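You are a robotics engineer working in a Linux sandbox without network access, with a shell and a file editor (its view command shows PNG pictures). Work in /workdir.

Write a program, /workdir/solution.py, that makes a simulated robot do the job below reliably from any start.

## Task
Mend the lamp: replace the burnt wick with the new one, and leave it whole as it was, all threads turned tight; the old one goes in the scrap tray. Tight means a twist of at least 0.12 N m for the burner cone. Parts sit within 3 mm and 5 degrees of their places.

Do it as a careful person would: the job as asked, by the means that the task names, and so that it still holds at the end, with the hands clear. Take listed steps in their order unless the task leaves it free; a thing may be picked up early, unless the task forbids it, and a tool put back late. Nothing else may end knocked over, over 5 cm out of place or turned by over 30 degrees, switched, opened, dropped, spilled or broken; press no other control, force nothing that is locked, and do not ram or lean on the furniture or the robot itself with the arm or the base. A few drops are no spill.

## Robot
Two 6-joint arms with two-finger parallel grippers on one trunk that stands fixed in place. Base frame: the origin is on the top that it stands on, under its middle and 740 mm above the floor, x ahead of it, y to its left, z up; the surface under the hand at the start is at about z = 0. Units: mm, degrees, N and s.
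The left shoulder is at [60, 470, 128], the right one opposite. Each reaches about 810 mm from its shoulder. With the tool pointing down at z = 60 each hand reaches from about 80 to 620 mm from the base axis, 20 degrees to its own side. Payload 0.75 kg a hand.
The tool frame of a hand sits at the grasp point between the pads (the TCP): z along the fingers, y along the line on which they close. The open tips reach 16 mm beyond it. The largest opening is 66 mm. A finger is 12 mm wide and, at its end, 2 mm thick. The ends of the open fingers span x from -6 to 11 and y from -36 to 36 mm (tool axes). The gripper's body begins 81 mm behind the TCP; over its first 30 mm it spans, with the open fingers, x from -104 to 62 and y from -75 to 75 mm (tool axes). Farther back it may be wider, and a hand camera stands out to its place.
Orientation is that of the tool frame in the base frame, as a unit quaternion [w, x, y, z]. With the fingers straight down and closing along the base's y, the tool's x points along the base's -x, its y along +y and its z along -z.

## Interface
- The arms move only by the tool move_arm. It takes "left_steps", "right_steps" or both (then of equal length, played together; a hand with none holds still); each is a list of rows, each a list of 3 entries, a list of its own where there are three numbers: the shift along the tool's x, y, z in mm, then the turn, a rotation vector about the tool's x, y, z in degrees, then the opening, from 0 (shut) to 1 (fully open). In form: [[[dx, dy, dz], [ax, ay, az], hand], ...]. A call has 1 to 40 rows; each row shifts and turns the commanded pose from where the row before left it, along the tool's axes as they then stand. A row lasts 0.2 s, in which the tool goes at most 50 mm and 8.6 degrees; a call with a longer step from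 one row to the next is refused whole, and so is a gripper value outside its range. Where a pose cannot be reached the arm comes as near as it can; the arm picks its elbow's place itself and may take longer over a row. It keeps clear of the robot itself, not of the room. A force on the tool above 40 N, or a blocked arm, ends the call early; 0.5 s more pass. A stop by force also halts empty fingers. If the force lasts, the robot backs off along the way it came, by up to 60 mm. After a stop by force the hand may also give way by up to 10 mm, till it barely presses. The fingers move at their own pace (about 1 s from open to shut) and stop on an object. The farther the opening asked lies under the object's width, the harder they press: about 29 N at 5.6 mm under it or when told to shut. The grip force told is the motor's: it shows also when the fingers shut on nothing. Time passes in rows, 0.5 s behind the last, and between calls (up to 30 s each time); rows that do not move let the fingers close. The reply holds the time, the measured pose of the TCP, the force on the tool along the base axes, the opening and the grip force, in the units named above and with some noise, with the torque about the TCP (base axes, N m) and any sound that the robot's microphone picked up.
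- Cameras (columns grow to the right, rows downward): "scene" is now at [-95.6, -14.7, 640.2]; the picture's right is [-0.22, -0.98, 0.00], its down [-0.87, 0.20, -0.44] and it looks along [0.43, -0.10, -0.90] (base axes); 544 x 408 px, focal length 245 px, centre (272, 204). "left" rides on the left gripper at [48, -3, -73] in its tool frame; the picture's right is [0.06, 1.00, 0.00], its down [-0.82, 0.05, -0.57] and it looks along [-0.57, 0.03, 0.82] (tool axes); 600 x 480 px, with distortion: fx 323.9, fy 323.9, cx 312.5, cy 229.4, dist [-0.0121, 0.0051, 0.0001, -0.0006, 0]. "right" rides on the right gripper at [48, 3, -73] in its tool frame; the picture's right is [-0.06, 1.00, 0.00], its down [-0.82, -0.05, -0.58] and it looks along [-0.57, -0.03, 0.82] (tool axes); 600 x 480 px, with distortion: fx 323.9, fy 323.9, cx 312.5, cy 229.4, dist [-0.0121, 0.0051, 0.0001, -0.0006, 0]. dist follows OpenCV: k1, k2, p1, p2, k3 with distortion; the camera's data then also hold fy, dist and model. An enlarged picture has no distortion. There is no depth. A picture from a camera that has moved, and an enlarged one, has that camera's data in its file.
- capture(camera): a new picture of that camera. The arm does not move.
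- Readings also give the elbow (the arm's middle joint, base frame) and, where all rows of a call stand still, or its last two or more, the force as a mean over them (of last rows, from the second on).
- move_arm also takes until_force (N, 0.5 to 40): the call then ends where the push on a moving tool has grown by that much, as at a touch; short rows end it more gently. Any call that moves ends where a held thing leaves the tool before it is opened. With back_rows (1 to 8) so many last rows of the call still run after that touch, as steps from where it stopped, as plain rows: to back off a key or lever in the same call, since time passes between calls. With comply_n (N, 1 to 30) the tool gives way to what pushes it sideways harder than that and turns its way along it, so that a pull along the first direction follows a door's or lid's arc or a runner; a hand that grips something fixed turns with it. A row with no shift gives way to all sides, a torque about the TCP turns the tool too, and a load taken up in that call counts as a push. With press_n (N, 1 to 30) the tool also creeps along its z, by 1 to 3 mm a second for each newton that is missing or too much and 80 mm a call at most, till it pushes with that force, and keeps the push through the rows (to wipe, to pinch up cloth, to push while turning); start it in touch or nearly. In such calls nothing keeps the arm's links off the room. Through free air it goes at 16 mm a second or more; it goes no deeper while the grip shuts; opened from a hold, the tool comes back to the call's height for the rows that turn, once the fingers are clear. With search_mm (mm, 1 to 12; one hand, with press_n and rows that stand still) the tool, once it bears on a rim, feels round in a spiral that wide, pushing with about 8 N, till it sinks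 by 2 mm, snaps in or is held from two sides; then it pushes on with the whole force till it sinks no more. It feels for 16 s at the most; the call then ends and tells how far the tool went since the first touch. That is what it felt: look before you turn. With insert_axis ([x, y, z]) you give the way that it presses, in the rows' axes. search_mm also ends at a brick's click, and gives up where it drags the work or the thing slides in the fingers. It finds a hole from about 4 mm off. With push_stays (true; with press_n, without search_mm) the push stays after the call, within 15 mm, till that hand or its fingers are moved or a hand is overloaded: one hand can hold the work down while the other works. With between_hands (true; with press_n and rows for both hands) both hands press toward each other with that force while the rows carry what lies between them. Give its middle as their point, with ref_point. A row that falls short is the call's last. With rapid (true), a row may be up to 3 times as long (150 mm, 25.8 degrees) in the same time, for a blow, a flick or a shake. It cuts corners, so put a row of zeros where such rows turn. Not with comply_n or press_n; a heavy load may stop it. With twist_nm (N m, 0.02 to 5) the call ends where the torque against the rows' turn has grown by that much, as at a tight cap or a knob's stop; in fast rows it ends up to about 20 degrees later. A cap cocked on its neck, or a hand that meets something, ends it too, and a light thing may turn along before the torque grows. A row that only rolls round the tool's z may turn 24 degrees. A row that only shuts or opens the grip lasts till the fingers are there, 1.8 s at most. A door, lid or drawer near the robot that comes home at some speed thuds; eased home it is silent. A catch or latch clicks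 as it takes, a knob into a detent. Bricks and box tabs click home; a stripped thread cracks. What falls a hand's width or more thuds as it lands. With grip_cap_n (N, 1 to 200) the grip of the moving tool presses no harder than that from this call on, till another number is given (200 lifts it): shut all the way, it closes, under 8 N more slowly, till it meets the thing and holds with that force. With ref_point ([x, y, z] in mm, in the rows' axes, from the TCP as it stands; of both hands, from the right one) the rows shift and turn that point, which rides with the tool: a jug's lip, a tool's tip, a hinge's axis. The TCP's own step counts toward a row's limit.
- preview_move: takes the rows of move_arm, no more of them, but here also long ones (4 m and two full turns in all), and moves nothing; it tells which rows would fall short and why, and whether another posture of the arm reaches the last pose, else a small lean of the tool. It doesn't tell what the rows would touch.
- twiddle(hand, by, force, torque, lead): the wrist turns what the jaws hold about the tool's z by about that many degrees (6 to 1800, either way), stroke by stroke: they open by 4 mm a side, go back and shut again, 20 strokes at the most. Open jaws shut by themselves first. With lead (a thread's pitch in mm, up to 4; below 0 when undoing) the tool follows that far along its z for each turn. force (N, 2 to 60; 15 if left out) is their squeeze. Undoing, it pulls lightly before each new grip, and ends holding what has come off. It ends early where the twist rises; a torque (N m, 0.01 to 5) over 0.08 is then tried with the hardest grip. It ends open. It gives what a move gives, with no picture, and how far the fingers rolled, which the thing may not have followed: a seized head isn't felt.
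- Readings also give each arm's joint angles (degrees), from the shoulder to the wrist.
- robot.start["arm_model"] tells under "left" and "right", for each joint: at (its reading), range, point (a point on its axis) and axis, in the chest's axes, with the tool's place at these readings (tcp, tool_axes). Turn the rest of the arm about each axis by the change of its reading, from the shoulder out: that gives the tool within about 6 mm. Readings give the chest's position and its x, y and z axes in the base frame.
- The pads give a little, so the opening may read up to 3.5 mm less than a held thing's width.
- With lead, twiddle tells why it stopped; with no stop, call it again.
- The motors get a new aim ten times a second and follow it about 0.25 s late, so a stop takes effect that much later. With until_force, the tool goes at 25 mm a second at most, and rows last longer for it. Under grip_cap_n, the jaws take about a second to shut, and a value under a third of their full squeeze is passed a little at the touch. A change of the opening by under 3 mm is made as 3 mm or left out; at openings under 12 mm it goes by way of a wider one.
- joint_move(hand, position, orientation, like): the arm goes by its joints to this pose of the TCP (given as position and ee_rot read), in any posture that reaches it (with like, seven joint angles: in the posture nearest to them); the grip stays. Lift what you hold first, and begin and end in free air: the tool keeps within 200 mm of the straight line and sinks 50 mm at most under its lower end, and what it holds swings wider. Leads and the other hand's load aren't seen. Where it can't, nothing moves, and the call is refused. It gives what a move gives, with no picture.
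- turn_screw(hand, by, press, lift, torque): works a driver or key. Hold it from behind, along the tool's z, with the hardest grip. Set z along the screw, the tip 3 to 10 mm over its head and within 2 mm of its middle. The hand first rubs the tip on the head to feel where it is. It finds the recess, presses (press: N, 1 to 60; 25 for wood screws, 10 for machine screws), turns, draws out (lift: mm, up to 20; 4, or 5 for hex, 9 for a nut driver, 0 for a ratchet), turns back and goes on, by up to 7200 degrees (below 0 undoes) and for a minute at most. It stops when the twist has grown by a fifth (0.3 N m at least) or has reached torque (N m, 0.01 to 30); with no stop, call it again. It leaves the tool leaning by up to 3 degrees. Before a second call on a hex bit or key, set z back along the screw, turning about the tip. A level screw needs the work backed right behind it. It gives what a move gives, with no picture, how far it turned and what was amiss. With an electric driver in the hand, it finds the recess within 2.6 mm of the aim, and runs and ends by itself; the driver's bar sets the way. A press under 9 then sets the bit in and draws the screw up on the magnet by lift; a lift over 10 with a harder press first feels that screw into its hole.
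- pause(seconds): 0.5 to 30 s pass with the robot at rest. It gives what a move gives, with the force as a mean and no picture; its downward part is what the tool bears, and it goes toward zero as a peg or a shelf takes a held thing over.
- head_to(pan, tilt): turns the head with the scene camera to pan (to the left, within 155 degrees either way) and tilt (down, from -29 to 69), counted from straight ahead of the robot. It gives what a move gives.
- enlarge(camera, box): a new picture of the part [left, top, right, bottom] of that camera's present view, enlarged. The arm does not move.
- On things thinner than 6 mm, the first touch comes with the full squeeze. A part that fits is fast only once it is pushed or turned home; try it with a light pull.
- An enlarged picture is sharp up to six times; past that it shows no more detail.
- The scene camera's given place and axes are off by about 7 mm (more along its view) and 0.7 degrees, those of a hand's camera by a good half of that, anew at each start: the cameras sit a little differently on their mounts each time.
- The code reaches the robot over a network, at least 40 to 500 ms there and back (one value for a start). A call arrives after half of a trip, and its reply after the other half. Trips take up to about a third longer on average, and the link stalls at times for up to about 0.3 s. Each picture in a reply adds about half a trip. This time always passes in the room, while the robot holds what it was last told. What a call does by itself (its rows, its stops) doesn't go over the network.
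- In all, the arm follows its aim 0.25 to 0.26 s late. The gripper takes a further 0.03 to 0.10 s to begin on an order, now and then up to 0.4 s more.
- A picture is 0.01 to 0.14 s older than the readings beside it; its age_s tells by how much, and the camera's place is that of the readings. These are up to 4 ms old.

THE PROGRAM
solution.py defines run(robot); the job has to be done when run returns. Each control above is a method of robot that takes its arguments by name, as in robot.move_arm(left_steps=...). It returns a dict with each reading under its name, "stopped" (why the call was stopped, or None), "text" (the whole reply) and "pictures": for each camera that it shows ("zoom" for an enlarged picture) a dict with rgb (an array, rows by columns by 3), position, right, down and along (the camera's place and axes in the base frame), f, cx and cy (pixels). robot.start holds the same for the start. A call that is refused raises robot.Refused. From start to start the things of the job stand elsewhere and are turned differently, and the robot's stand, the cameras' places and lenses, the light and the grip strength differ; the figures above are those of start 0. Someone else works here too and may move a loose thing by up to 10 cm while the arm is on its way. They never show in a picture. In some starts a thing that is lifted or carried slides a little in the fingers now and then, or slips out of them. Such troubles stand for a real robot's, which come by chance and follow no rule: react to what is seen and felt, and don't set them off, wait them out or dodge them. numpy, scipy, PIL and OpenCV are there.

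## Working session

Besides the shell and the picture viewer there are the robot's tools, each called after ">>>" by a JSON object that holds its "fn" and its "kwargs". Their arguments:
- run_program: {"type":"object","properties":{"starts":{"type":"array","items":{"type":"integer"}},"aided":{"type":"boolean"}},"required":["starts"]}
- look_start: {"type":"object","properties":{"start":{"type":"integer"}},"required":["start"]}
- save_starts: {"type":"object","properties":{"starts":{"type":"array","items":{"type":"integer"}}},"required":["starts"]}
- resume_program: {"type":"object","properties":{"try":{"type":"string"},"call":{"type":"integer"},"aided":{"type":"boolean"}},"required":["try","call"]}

Start 0 reads:
clock: 0.0
left_position: [288.7, 303.7, 306.7]
left_ee_rot: [-0.002, 0.001, 1.0, 0.004]
left_contact_force: [-0.1, 0.2, -1.0]
left_ft_torque: [-0.02, -0.02, 0.02]
left_grip_width: 66.0
left_grasp_force: 0.1
left_joint angles: [36.2, -12.5, 0.0, 88.5, -0.1, 104.5, 36.0]
left_elbow: [54.8, 474.0, 434.0]
right_position: [300.6, -470.0, 326.4]
right_ee_rot: [-0.004, -0.001, 1.0, 0.001]
right_contact_force: [-0.6, 0.1, -1.5]
right_ft_torque: [-0.02, -0.01, -0.02]
right_grip_width: 66.0
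right_grasp_force: 0.0
right_joint angles: [-0.1, -19.2, 0.0, 90.7, 0.1, 108.9, -0.2]
right_elbow: [17.0, -470.1, 431.1]
chest position: [-0.0, -0.0, 128.0]
chest axes: [[1.0, 0.0, 0.0], [0.0, 1.0, 0.0], [0.0, 0.0, 1.0]]
head pan, tilt: [-12.8, 63.6]
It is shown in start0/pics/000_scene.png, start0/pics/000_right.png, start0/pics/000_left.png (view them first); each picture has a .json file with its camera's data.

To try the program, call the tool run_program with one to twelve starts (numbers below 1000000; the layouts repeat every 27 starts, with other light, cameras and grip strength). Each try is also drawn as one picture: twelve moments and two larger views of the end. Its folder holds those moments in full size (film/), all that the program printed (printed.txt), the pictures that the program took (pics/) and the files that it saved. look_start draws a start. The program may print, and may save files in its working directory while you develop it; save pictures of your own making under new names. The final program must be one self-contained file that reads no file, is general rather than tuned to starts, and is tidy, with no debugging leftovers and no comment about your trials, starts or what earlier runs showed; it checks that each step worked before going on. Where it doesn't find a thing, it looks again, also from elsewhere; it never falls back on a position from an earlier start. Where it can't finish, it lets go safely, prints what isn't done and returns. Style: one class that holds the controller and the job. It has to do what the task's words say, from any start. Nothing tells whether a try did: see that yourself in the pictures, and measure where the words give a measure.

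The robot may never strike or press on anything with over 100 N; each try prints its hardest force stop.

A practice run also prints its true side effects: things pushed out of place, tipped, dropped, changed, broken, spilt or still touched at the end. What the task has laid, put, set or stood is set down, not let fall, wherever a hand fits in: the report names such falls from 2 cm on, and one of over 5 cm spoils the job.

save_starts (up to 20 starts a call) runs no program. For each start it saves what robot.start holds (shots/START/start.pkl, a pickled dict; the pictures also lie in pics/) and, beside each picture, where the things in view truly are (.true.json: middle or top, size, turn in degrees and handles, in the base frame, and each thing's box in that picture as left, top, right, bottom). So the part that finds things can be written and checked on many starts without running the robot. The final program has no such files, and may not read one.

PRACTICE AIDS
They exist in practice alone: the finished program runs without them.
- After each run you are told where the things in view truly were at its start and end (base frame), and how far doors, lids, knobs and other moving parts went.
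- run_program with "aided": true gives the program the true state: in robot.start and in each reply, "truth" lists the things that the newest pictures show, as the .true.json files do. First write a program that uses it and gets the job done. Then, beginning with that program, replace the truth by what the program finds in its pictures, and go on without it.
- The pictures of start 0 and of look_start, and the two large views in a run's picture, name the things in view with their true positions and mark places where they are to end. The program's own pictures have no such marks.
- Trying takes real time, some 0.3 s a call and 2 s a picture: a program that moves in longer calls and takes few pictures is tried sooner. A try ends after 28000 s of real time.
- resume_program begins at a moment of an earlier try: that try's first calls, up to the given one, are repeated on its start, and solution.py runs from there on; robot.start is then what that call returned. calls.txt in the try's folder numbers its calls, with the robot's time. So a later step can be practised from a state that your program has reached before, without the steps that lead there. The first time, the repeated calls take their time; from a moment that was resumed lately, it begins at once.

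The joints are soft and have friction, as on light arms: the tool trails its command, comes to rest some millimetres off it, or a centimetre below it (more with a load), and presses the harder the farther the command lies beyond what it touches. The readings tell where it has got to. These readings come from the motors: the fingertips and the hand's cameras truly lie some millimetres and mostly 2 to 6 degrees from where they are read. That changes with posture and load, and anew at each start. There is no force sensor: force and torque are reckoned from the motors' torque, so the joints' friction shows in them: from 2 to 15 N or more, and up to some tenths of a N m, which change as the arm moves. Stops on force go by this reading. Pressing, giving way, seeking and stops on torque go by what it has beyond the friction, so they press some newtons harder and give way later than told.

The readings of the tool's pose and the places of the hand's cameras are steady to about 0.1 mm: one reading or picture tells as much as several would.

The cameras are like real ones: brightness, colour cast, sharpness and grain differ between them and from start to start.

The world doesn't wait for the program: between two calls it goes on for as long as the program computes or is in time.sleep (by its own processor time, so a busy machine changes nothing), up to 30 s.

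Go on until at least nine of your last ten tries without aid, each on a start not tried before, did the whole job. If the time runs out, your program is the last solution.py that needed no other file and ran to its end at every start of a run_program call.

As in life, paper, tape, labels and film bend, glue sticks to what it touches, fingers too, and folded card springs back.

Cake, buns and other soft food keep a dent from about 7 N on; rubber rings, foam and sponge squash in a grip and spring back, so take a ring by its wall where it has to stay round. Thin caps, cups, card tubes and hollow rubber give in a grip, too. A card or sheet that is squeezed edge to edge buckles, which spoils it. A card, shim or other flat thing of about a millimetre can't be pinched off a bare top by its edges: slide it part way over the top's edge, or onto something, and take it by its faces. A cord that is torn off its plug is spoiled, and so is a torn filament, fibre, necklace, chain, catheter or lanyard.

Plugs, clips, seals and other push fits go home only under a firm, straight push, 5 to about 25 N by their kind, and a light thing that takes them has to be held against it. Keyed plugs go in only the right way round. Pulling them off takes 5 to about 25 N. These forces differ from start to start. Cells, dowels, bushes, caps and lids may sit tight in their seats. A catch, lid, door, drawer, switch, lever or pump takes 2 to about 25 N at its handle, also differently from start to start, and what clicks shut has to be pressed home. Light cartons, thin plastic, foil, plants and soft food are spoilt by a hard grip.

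```bash
cd /workdir; ls -laR . | head -60; cat start0/pics/*.json; nproc; free -g; python3 -V
```

```text
.:
total 16
drwxr-xr-x  4 agent agent 4096 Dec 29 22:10 .
drwxr-xr-x 22 root  root  4096 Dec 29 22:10 ..
drwxr-xr-x  2 agent agent 4096 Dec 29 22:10 pics
drwxr-xr-x  3 agent agent 4096 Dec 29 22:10 start0

./pics:
total 8
drwxr-xr-x 2 agent agent 4096 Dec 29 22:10 .
drwxr-xr-x 4 agent agent 4096 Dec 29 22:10 ..

./start0:
total 12
drwxr-xr-x 3 agent agent 4096 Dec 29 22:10 .
drwxr-xr-x 4 agent agent 4096 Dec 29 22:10 ..
drwxr-xr-x 2 agent agent 4096 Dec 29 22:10 pics

./start0/pics:
total 1120
drwxr-xr-x 2 agent agent   4096 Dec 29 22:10 .
drwxr-xr-x 3 agent agent   4096 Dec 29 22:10 ..
-rw-r--r-- 1 agent agent    273 Jan  1  1970 000_left.json
-rw-r--r-- 1 agent agent 366339 Jan  1  1970 000_left.png
-rw-r--r-- 1 agent agent    275 Jan  1  1970 000_right.json
-rw-r--r-- 1 agent agent 413011 Jan  1  1970 000_right.png
-rw-r--r-- 1 agent agent    196 Jan  1  1970 000_scene.json
-rw-r--r-- 1 agent agent 340072 Jan  1  1970 000_scene.png
{"position": [241.5, 300.5, 379.5], "right": [-0.0576, 0.9983, 0.0072], "down": [0.819, 0.0432, 0.5722], "along": [0.5709, 0.0388, -0.8201], "f": 323.9, "cx": 312.5, "cy": 229.4, "fy": 323.9, "dist": [-0.0121, 0.0051, 0.0001, -0.0006, 0], "model": "radial", "age_s": 0.036}{"position": [253.4, -467.0, 399.7], "right": [0.0586, 0.9983, 0.0013], "down": [0.8207, -0.049, 0.5693], "along": [0.5684, -0.0323, -0.8221], "f": 323.9, "cx": 312.5, "cy": 229.4, "fy": 323.9, "dist": [-0.0121, 0.0051, 0.0001, -0.0006, 0], "model": "radial", "age_s": 0.054}{"position": [-95.6, -14.7, 640.2], "right": [-0.2216, -0.9751, 0.0], "down": [-0.8735, 0.1985, -0.4445], "along": [0.4335, -0.0985, -0.8958], "f": 245.3, "cx": 272.0, "cy": 204.0, "age_s": 0.027}2
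               total        used        free      shared  buff/cache   available
Mem:               3           0           3           0           0           3
Swap:              0           0           0
Python 3.13.15
```

View /workdir/start0/pics/000_scene.png

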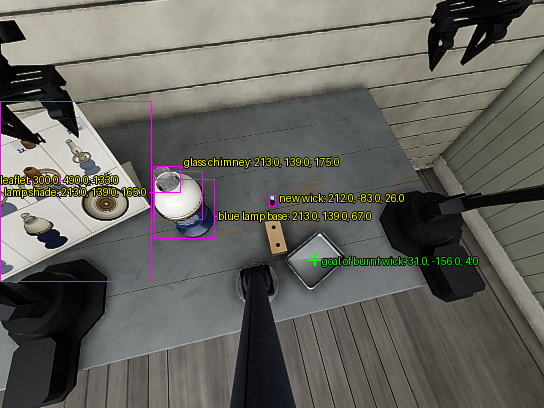

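View /workdir/start0/pics/000_left.png

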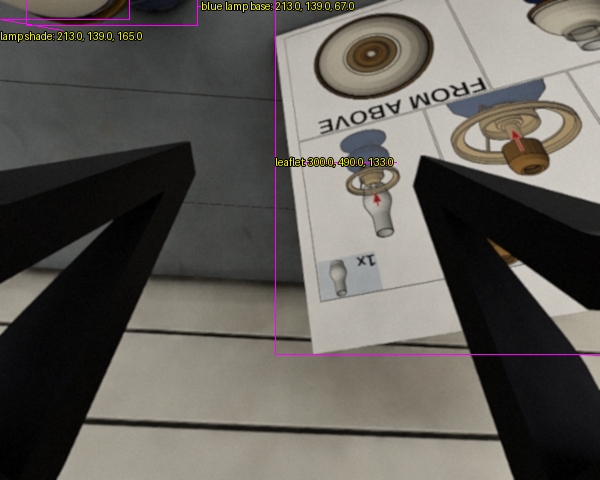

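View /workdir/start0/pics/000_right.png

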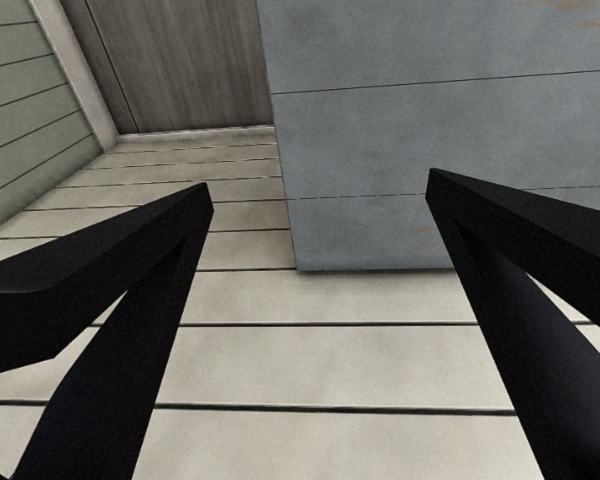

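>>> {"fn": "save_starts", "kwargs": {"starts": [0,1,2,3,4,5,6,7,8,9,10,11,12,13,14,15,16,17,18,19]}}

```text
shots/0: start.pkl, pics/000_scene.true.json, pics/000_right.true.json, pics/000_left.true.json
shots/1: start.pkl, pics/000_scene.true.json, pics/000_right.true.json, pics/000_left.true.json
shots/2: start.pkl, pics/000_scene.true.json, pics/000_right.true.json, pics/000_left.true.json
shots/3: start.pkl, pics/000_scene.true.json, pics/000_right.true.json, pics/000_left.true.json
shots/4: start.pkl, pics/000_scene.true.json, pics/000_right.true.json, pics/000_left.true.json
shots/5: start.pkl, pics/000_scene.true.json, pics/000_right.true.json, pics/000_left.true.json
shots/6: start.pkl, pics/000_scene.true.json, pics/000_right.true.json, pics/000_left.true.json
shots/7: start.pkl, pics/000_scene.true.json, pics/000_right.true.json, pics/000_left.true.json
shots/8: start.pkl, pics/000_scene.true.json, pics/000_right.true.json, pics/000_left.true.json
shots/9: start.pkl, pics/000_scene.true.json, pics/000_right.true.json, pics/000_left.true.json
shots/10: start.pkl, pics/000_scene.true.json, pics/000_right.true.json, pics/000_left.true.json
shots/11: start.pkl, pics/000_scene.true.json, pics/000_right.true.json, pics/000_left.true.json
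shots/12: start.pkl, pics/000_scene.true.json, pics/000_right.true.json, pics/000_left.true.json
shots/13: start.pkl, pics/000_scene.true.json, pics/000_right.true.json, pics/000_left.true.json
shots/14: start.pkl, pics/000_scene.true.json, pics/000_right.true.json, pics/000_left.true.json
shots/15: start.pkl, pics/000_scene.true.json, pics/000_right.true.json, pics/000_left.true.json
shots/16: start.pkl, pics/000_scene.true.json, pics/000_right.true.json, pics/000_left.true.json
shots/17: start.pkl, pics/000_scene.true.json, pics/000_right.true.json, pics/000_left.true.json
shots/18: start.pkl, pics/000_scene.true.json, pics/000_right.true.json, pics/000_left.true.json
shots/19: start.pkl, pics/000_scene.true.json, pics/000_right.true.json, pics/000_left.true.json
```

>>> {"fn": "look_start", "kwargs": {"start": 1}}

```text
clock: 0.0
left_position: [364.2, 418.1, 306.4]
left_ee_rot: [-0.004, 0.0, 1.0, 0.001]
left_contact_force: [-0.4, 0.0, -0.8]
left_ft_torque: [-0.03, -0.04, 0.02]
left_grip_width: 66.0
left_grasp_force: 0.0
left_joint angles: [9.7, -7.6, 0.0, 83.5, 0.0, 104.6, 9.6]
left_elbow: [79.1, 467.0, 432.8]
right_position: [300.2, -470.0, 326.5]
right_ee_rot: [-0.003, -0.001, 1.0, 0.001]
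right_contact_force: [0.4, -0.6, -0.3]
right_ft_torque: [0.0, 0.06, 0.0]
right_grip_width: 66.0
right_grasp_force: 0.2
right_joint angles: [-0.1, -19.3, 0.0, 90.8, 0.1, 108.9, -0.2]
right_elbow: [17.0, -469.9, 431.0]
chest position: [-0.0, 0.0, 128.0]
chest axes: [[1.0, 0.0, 0.0], [0.0, 1.0, 0.0], [0.0, 0.0, 1.0]]
head pan, tilt: [10.5, 68.8]
pictures: runs/002_start1/pics/000_scene.png, runs/002_start1/pics/000_right.png, runs/002_start1/pics/000_left.png
```

>>> {"fn": "save_starts", "kwargs": {"starts": [20,21,22,23,24,25,26,27,28,29,30,31,32,33,34,35,36,37,38,39]}}

```text
shots/20: start.pkl, pics/000_scene.true.json, pics/000_right.true.json, pics/000_left.true.json
shots/21: start.pkl, pics/000_scene.true.json, pics/000_right.true.json, pics/000_left.true.json
shots/22: start.pkl, pics/000_scene.true.json, pics/000_right.true.json, pics/000_left.true.json
shots/23: start.pkl, pics/000_scene.true.json, pics/000_right.true.json, pics/000_left.true.json
shots/24: start.pkl, pics/000_scene.true.json, pics/000_right.true.json, pics/000_left.true.json
shots/25: start.pkl, pics/000_scene.true.json, pics/000_right.true.json, pics/000_left.true.json
shots/26: start.pkl, pics/000_scene.true.json, pics/000_right.true.json, pics/000_left.true.json
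shots/27: start.pkl, pics/000_scene.true.json, pics/000_right.true.json, pics/000_left.true.json
shots/28: start.pkl, pics/000_scene.true.json, pics/000_right.true.json, pics/000_left.true.json
shots/29: start.pkl, pics/000_scene.true.json, pics/000_right.true.json, pics/000_left.true.json
shots/30: start.pkl, pics/000_scene.true.json, pics/000_right.true.json, pics/000_left.true.json
shots/31: start.pkl, pics/000_scene.true.json, pics/000_right.true.json, pics/000_left.true.json
shots/32: start.pkl, pics/000_scene.true.json, pics/000_right.true.json, pics/000_left.true.json
shots/33: start.pkl, pics/000_scene.true.json, pics/000_right.true.json, pics/000_left.true.json
shots/34: start.pkl, pics/000_scene.true.json, pics/000_right.true.json, pics/000_left.true.json
shots/35: start.pkl, pics/000_scene.true.json, pics/000_right.true.json, pics/000_left.true.json
shots/36: start.pkl, pics/000_scene.true.json, pics/000_right.true.json, pics/000_left.true.json
shots/37: start.pkl, pics/000_scene.true.json, pics/000_right.true.json, pics/000_left.true.json
shots/38: start.pkl, pics/000_scene.true.json, pics/000_right.true.json, pics/000_left.true.json
shots/39: start.pkl, pics/000_scene.true.json, pics/000_right.true.json, pics/000_left.true.json
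```

```bash
cd /workdir; ls shots/0 shots/0/pics; cat shots/0/pics/*.true.json; python3 -c "
import pickle
d=pickle.load(open('shots/0/start.pkl','rb'))
for k,v in d.items():
    if k=='pictures':
        for c,p in v.items(): print(c,{a:(b if a!='rgb' else b.shape) for a,b in p.items()})
    else: print(k,':',v)
"; pip list 2>/dev/null
```

```text
shots/0:
pics
start.pkl

shots/0/pics:
000_left.json
000_left.png
000_left.true.json
000_right.json
000_right.png
000_right.true.json
000_scene.json
000_scene.png
000_scene.true.json
{"time_s": 0.0, "things": [{"name": "blue lamp base", "centre": [213.0, 139.0, 67.0], "size": [114.0, 114.0, 134.0], "yaw": -74.0, "tilt": 0, "foot_top_z": [0.0, 134.0], "box": [26, -24, 197, 25]}, {"name": "new wick", "centre": [212.0, -83.0, 26.0], "size": [17.0, 17.0, 52.0], "yaw": 77.0, "tilt": 0, "foot_top_z": [0.0, 52.0]}, {"name": "glass chimney", "centre": [213.0, 139.0, 175.0], "size": [58.0, 58.0, 125.0], "yaw": -74.0, "tilt": 0, "foot_top_z": [112.0, 237.0]}, {"name": "lamp shade", "centre": [213.0, 139.0, 165.0], "size": [104.0, 104.0, 76.0], "yaw": -74.0, "tilt": 0, "foot_top_z": [127.0, 203.0], "box": [-5, -24, 129, 19]}, {"name": "scrap tray", "top": [31.0, -156.0, 4.0], "size": [124.0, 94.0], "yaw": -64.0}, {"name": "leaflet", "centre": [300.0, 490.0, 133.0], "size": [420.0, 193.0, 265.0], "yaw": -70.0, "tilt": 0, "foot_top_z": [0.0, 265.0], "box": [275, -24, 629, 354]}]}{"time_s": 0.0, "things": [{"name": "blue lamp base", "centre": [213.0, 139.0, 67.0], "size": [114.0, 114.0, 134.0], "yaw": -74.0, "tilt": 0, "foot_top_z": [0.0, 134.0]}, {"name": "new wick", "centre": [212.0, -83.0, 26.0], "size": [17.0, 17.0, 52.0], "yaw": 77.0, "tilt": 0, "foot_top_z": [0.0, 52.0]}, {"name": "glass chimney", "centre": [213.0, 139.0, 175.0], "size":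 [58.0, 58.0, 125.0], "yaw": -74.0, "tilt": 0, "foot_top_z": [112.0, 237.0]}, {"name": "lamp shade", "centre": [213.0, 139.0, 165.0], "size": [104.0, 104.0, 76.0], "yaw": -74.0, "tilt": 0, "foot_top_z": [127.0, 203.0]}, {"name": "scrap tray", "top": [31.0, -156.0, 4.0], "size": [124.0, 94.0], "yaw": -64.0}, {"name": "leaflet", "centre": [300.0, 490.0, 133.0], "size": [420.0, 193.0, 265.0], "yaw": -70.0, "tilt": 0, "foot_top_z": [0.0, 265.0]}]}{"time_s": 0.0, "things": [{"name": "blue lamp base", "centre": [213.0, 139.0, 67.0], "size": [114.0, 114.0, 134.0], "yaw": -74.0, "tilt": 0, "foot_top_z": [0.0, 134.0], "box": [154, 179, 214, 238]}, {"name": "new wick", "centre": [212.0, -83.0, 26.0], "size": [17.0, 17.0, 52.0], "yaw": 77.0, "tilt": 0, "foot_top_z": [0.0, 52.0], "box": [269, 195, 275, 206]}, {"name": "glass chimney", "centre": [213.0, 139.0, 175.0], "size": [58.0, 58.0, 125.0], "yaw": -74.0, "tilt": 0, "foot_top_z": [112.0, 237.0], "box": [153, 166, 180, 192]}, {"name": "lamp shade", "centre": [213.0, 139.0, 165.0], "size": [104.0, 104.0, 76.0], "yaw": -74.0, "tilt": 0, "foot_top_z": [127.0, 203.0], "box": [153, 171, 202, 219]}, {"name": "scrap tray", "top": [31.0, -156.0, 4.0], "size": [124.0, 94.0], "yaw": -64.0}, {"name": "leaflet", "centre": [300.0, 490.0, 133.0], "size": [420.0, 193.0, 265.0], "yaw": -70.0, "tilt": 0, "foot_top_z": [0.0, 265.0], "box": [0, 101, 151, 281]}]}stopped : None
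text : clock: 0.0
left_position: [288.7, 303.7, 306.7]
left_ee_rot: [-0.002, 0.001, 1.0, 0.004]
left_contact_force: [-0.1, 0.2, -1.0]
left_ft_torque: [-0.02, -0.02, 0.02]
left_grip_width: 66.0
left_grasp_force: 0.1
left_joint angles: [36.2, -12.5, 0.0, 88.5, -0.1, 104.5, 36.0]
left_elbow: [54.8, 474.0, 434.0]
right_position: [300.6, -470.0, 326.4]
right_ee_rot: [-0.004, -0.001, 1.0, 0.001]
right_contact_force: [-0.6, 0.1, -1.5]
right_ft_torque: [-0.02, -0.01, -0.02]
right_grip_width: 66.0
right_grasp_force: 0.0
right_joint angles: [-0.1, -19.2, 0.0, 90.7, 0.1, 108.9, -0.2]
right_elbow: [17.0, -470.1, 431.1]
chest position: [-0.0, -0.0, 128.0]
chest axes: [[1.0, 0.0, 0.0], [0.0, 1.0, 0.0], [0.0, 0.0, 1.0]]
head pan, tilt: [-12.8, 63.6]
clock : 0.0
left_position : [288.7, 303.7, 306.7]
left_ee_rot : [-0.002, 0.001, 1.0, 0.004]
left_contact_force : [-0.1, 0.2, -1.0]
left_ft_torque : [-0.02, -0.02, 0.02]
left_grip_width : 66.0
left_grasp_force : 0.1
left_joint angles : [36.2, -12.5, 0.0, 88.5, -0.1, 104.5, 36.0]
left_elbow : [54.8, 474.0, 434.0]
right_position : [300.6, -470.0, 326.4]
right_ee_rot : [-0.004, -0.001, 1.0, 0.001]
right_contact_force : [-0.6, 0.1, -1.5]
right_ft_torque : [-0.02, -0.01, -0.02]
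right_grip_width : 66.0
right_grasp_force : 0.0
right_joint angles : [-0.1, -19.2, 0.0, 90.7, 0.1, 108.9, -0.2]
right_elbow : [17.0, -470.1, 431.1]
chest position : [-0.0, -0.0, 128.0]
chest axes : [[1.0, 0.0, 0.0], [0.0, 1.0, 0.0], [0.0, 0.0, 1.0]]
head pan, tilt : [-12.8, 63.6]
scene {'position': array([-95.6, -14.7, 640.2]), 'right': array([-0.2216, -0.9751,  0.    ]), 'down': array([-0.8735,  0.1985, -0.4445]), 'along': array([ 0.4335, -0.0985, -0.8958]), 'f': 245.3, 'cx': 272.0, 'cy': 204.0, 'age_s': 0.027, 'rgb': (408, 544, 3)}
right {'position': array([ 253.4, -467. ,  399.7]), 'right': array([0.0586, 0.9983, 0.0013]), 'down': array([ 0.8207, -0.049 ,  0.5693]), 'along': array([ 0.5684, -0.0323, -0.8221]), 'f': 323.9, 'cx': 312.5, 'cy': 229.4, 'fy': 323.9, 'dist': array([-0.0121,  0.0051,  0.0001, -0.0006,  0.    ]), 'model': 'radial', 'age_s': 0.054, 'rgb': (480, 600, 3)}
left {'position': array([241.5, 300.5, 379.5]), 'right': array([-0.0576,  0.9983,  0.0072]), 'down': array([0.819 , 0.0432, 0.5722]), 'along': array([ 0.5709,  0.0388, -0.8201]), 'f': 323.9, 'cx': 312.5, 'cy': 229.4, 'fy': 323.9, 'dist': array([-0.0121,  0.0051,  0.0001, -0.0006,  0.    ]), 'model': 'radial', 'age_s': 0.036, 'rgb': (480, 600, 3)}
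arm_model : {'left': {'at': [36.15, -12.49, 0.01, 88.49, -0.14, 104.45, 35.98], 'range': [[-175.0, 175.0], [-104.0, 70.0], [0.0, 0.0], [2.0, 178.0], [-175.0, 175.0], [-105.0, 126.0], [-175.0, 175.0]], 'point': [[60.0, 470.0, -48.0], [60.0, 470.0, 0.0], [60.0, 470.0, 0.0], [54.5, 474.0, 305.8], [211.2, 359.5, 354.2], [289.6, 302.3, 378.4], [289.1, 302.9, 273.7]], 'axis': [[0.0, 0.0, -1.0], [0.5899, 0.8074, 0.0], [0.0, 0.0, 0.0], [0.5899, 0.8074, 0.0], [-0.7835, 0.5724, -0.2419], [0.5895, 0.8078, 0.0024], [0.005, -0.0066, 1.0]], 'slides': [False, False, False, False, False, False, False], 'tcp': [288.7, 303.6, 178.7], 'tool_axes': [[-1.0, 0.0016, 0.0042], [0.0016, 1.0, 0.0065], [-0.0042, 0.0066, -1.0]]}, 'right': {'at': [-0.06, -19.21, 0.0, 90.74, 0.09, 108.92, -0.17], 'range': [[-175.0, 175.0], [-104.0, 70.0], [0.0, 0.0], [2.0, 178.0], [-175.0, 175.0], [-105.0, 126.0], [-175.0, 175.0]], 'point': [[60.0, -470.0, -48.0], [60.0, -470.0, 0.0], [60.0, -470.0, 0.0], [17.5, -470.0, 302.9], [207.2, -470.2, 366.3], [302.0, -470.2, 398.0], [301.2, -470.1, 293.3]], 'axis': [[0.0, 0.0, 1.0], [0.001, 1.0, 0.0], [0.0, 0.0, 0.0], [0.001, 1.0, 0.0], [0.9484, -0.001, 0.317], [0.0005, 1.0, 0.0015], [-0.0077, 0.0015, -1.0]], 'slides': [False, False, False, False, False, False, False], 'tcp': [300.6, -469.9, 198.3], 'tool_axes': [[-1.0, -0.0017, 0.0069], [-0.0017, 1.0, 0.0015], [-0.0069, 0.0015, -1.0]]}}
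```

View /workdir/runs/002_start1/pics/000_scene.png

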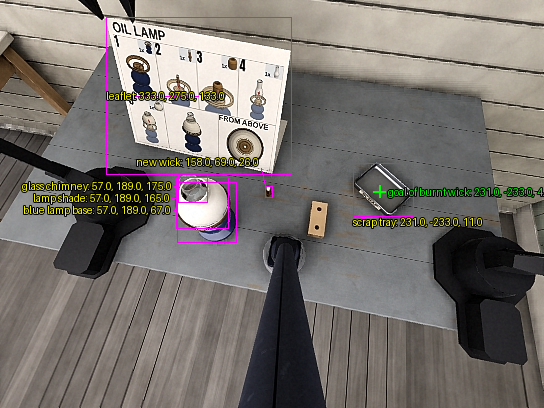

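```bash
cd /workdir; cat > tab.py <<'E'
import json,pickle,numpy as np
for s in range(40):
    t=json.load(open(f'shots/{s}/pics/000_scene.true.json'))
    d=pickle.load(open(f'shots/{s}/start.pkl','rb'))
    o=''
    for th in t['things']:
        c=th.get('centre',th.get('top'))
        if th['name'] in('glass chimney','lamp shade'):
            o+=f" {th['name'][:5]}{th['size']}".replace('.0','');continue
        o+=f" |{th['name'][:6]} {c} {th['size']} y{th['yaw']}".replace('.0','')
    print(s,o, 'L',np.round(d['left_position']),'R',np.round(d['right_position']), d['head pan, tilt'])
E
python3 tab.py
python3 -c "
from PIL import Image
for k in range(3):
    im=Image.new('RGB',(544*3,408*3))
    for i in range(9):
        im.paste(Image.open(f'shots/{k*9+i}/pics/000_scene.png'),(544*(i%3),408*(i//3)))
    im.save(f'pics/m{k}.png')
"
```

```text
0  |blue l [213, 139, 67] [114, 114, 134] y-74 |new wi [212, -83, 26] [17, 17, 52] y77 glass[58, 58, 125] lamp [104, 104, 76] |scrap  [31, -156, 4] [124, 94] y-64 |leafle [300, 490, 133] [420, 193, 265] y-70 L [289. 304. 307.] R [ 301. -470.  326.] [-12.8, 63.6]
1  |blue l [57, 189, 67] [114, 114, 134] y-103 |new wi [158, 69, 26] [17, 17, 52] y9 glass[58, 58, 125] lamp [104, 104, 76] |scrap  [231, -233, 4] [124, 94] y-129 |leafle [333, 275, 133] [420, 193, 265] y-94 |scrap  [231, -233, 11] [130, 100, 22] y-129 L [364. 418. 306.] R [ 300. -470.  326.] [10.5, 68.8]
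2  |blue l [104, 139, 67] [114, 114, 134] y-147 |new wi [262, -55, 26] [17, 17, 52] y27 glass[58, 58, 125] lamp [104, 104, 76] |scrap  [40, -208, 4] [124, 94] y-119 |leafle [454, 420, 133] [420, 193, 265] y-97 L [285. 433. 307.] R [ 300. -470.  326.] [-14.3, 68.8]
3  |blue l [160, 154, 67] [114, 114, 134] y-29 |new wi [121, -37, 26] [17, 17, 52] y77 glass[58, 58, 125] lamp [104, 104, 76] |scrap  [195, -222, 4] [124, 94] y-101 |leafle [457, 319, 133] [420, 193, 265] y-102 |scrap  [195, -222, 11] [130, 100, 22] y-101 L [277. 412. 306.] R [ 300. -470.  326.] [7.5, 55.9]Traceback (most recent call last):
  File "/workdir/tab.py", line 11, in <module>
    print(s,o, 'L',np.round(d['left_position']),'R',np.round(d['right_position']), d['head pan, tilt'])
                                                                                   ~^^^^^^^^^^^^^^^^^^
KeyError: 'head pan, tilt'
```

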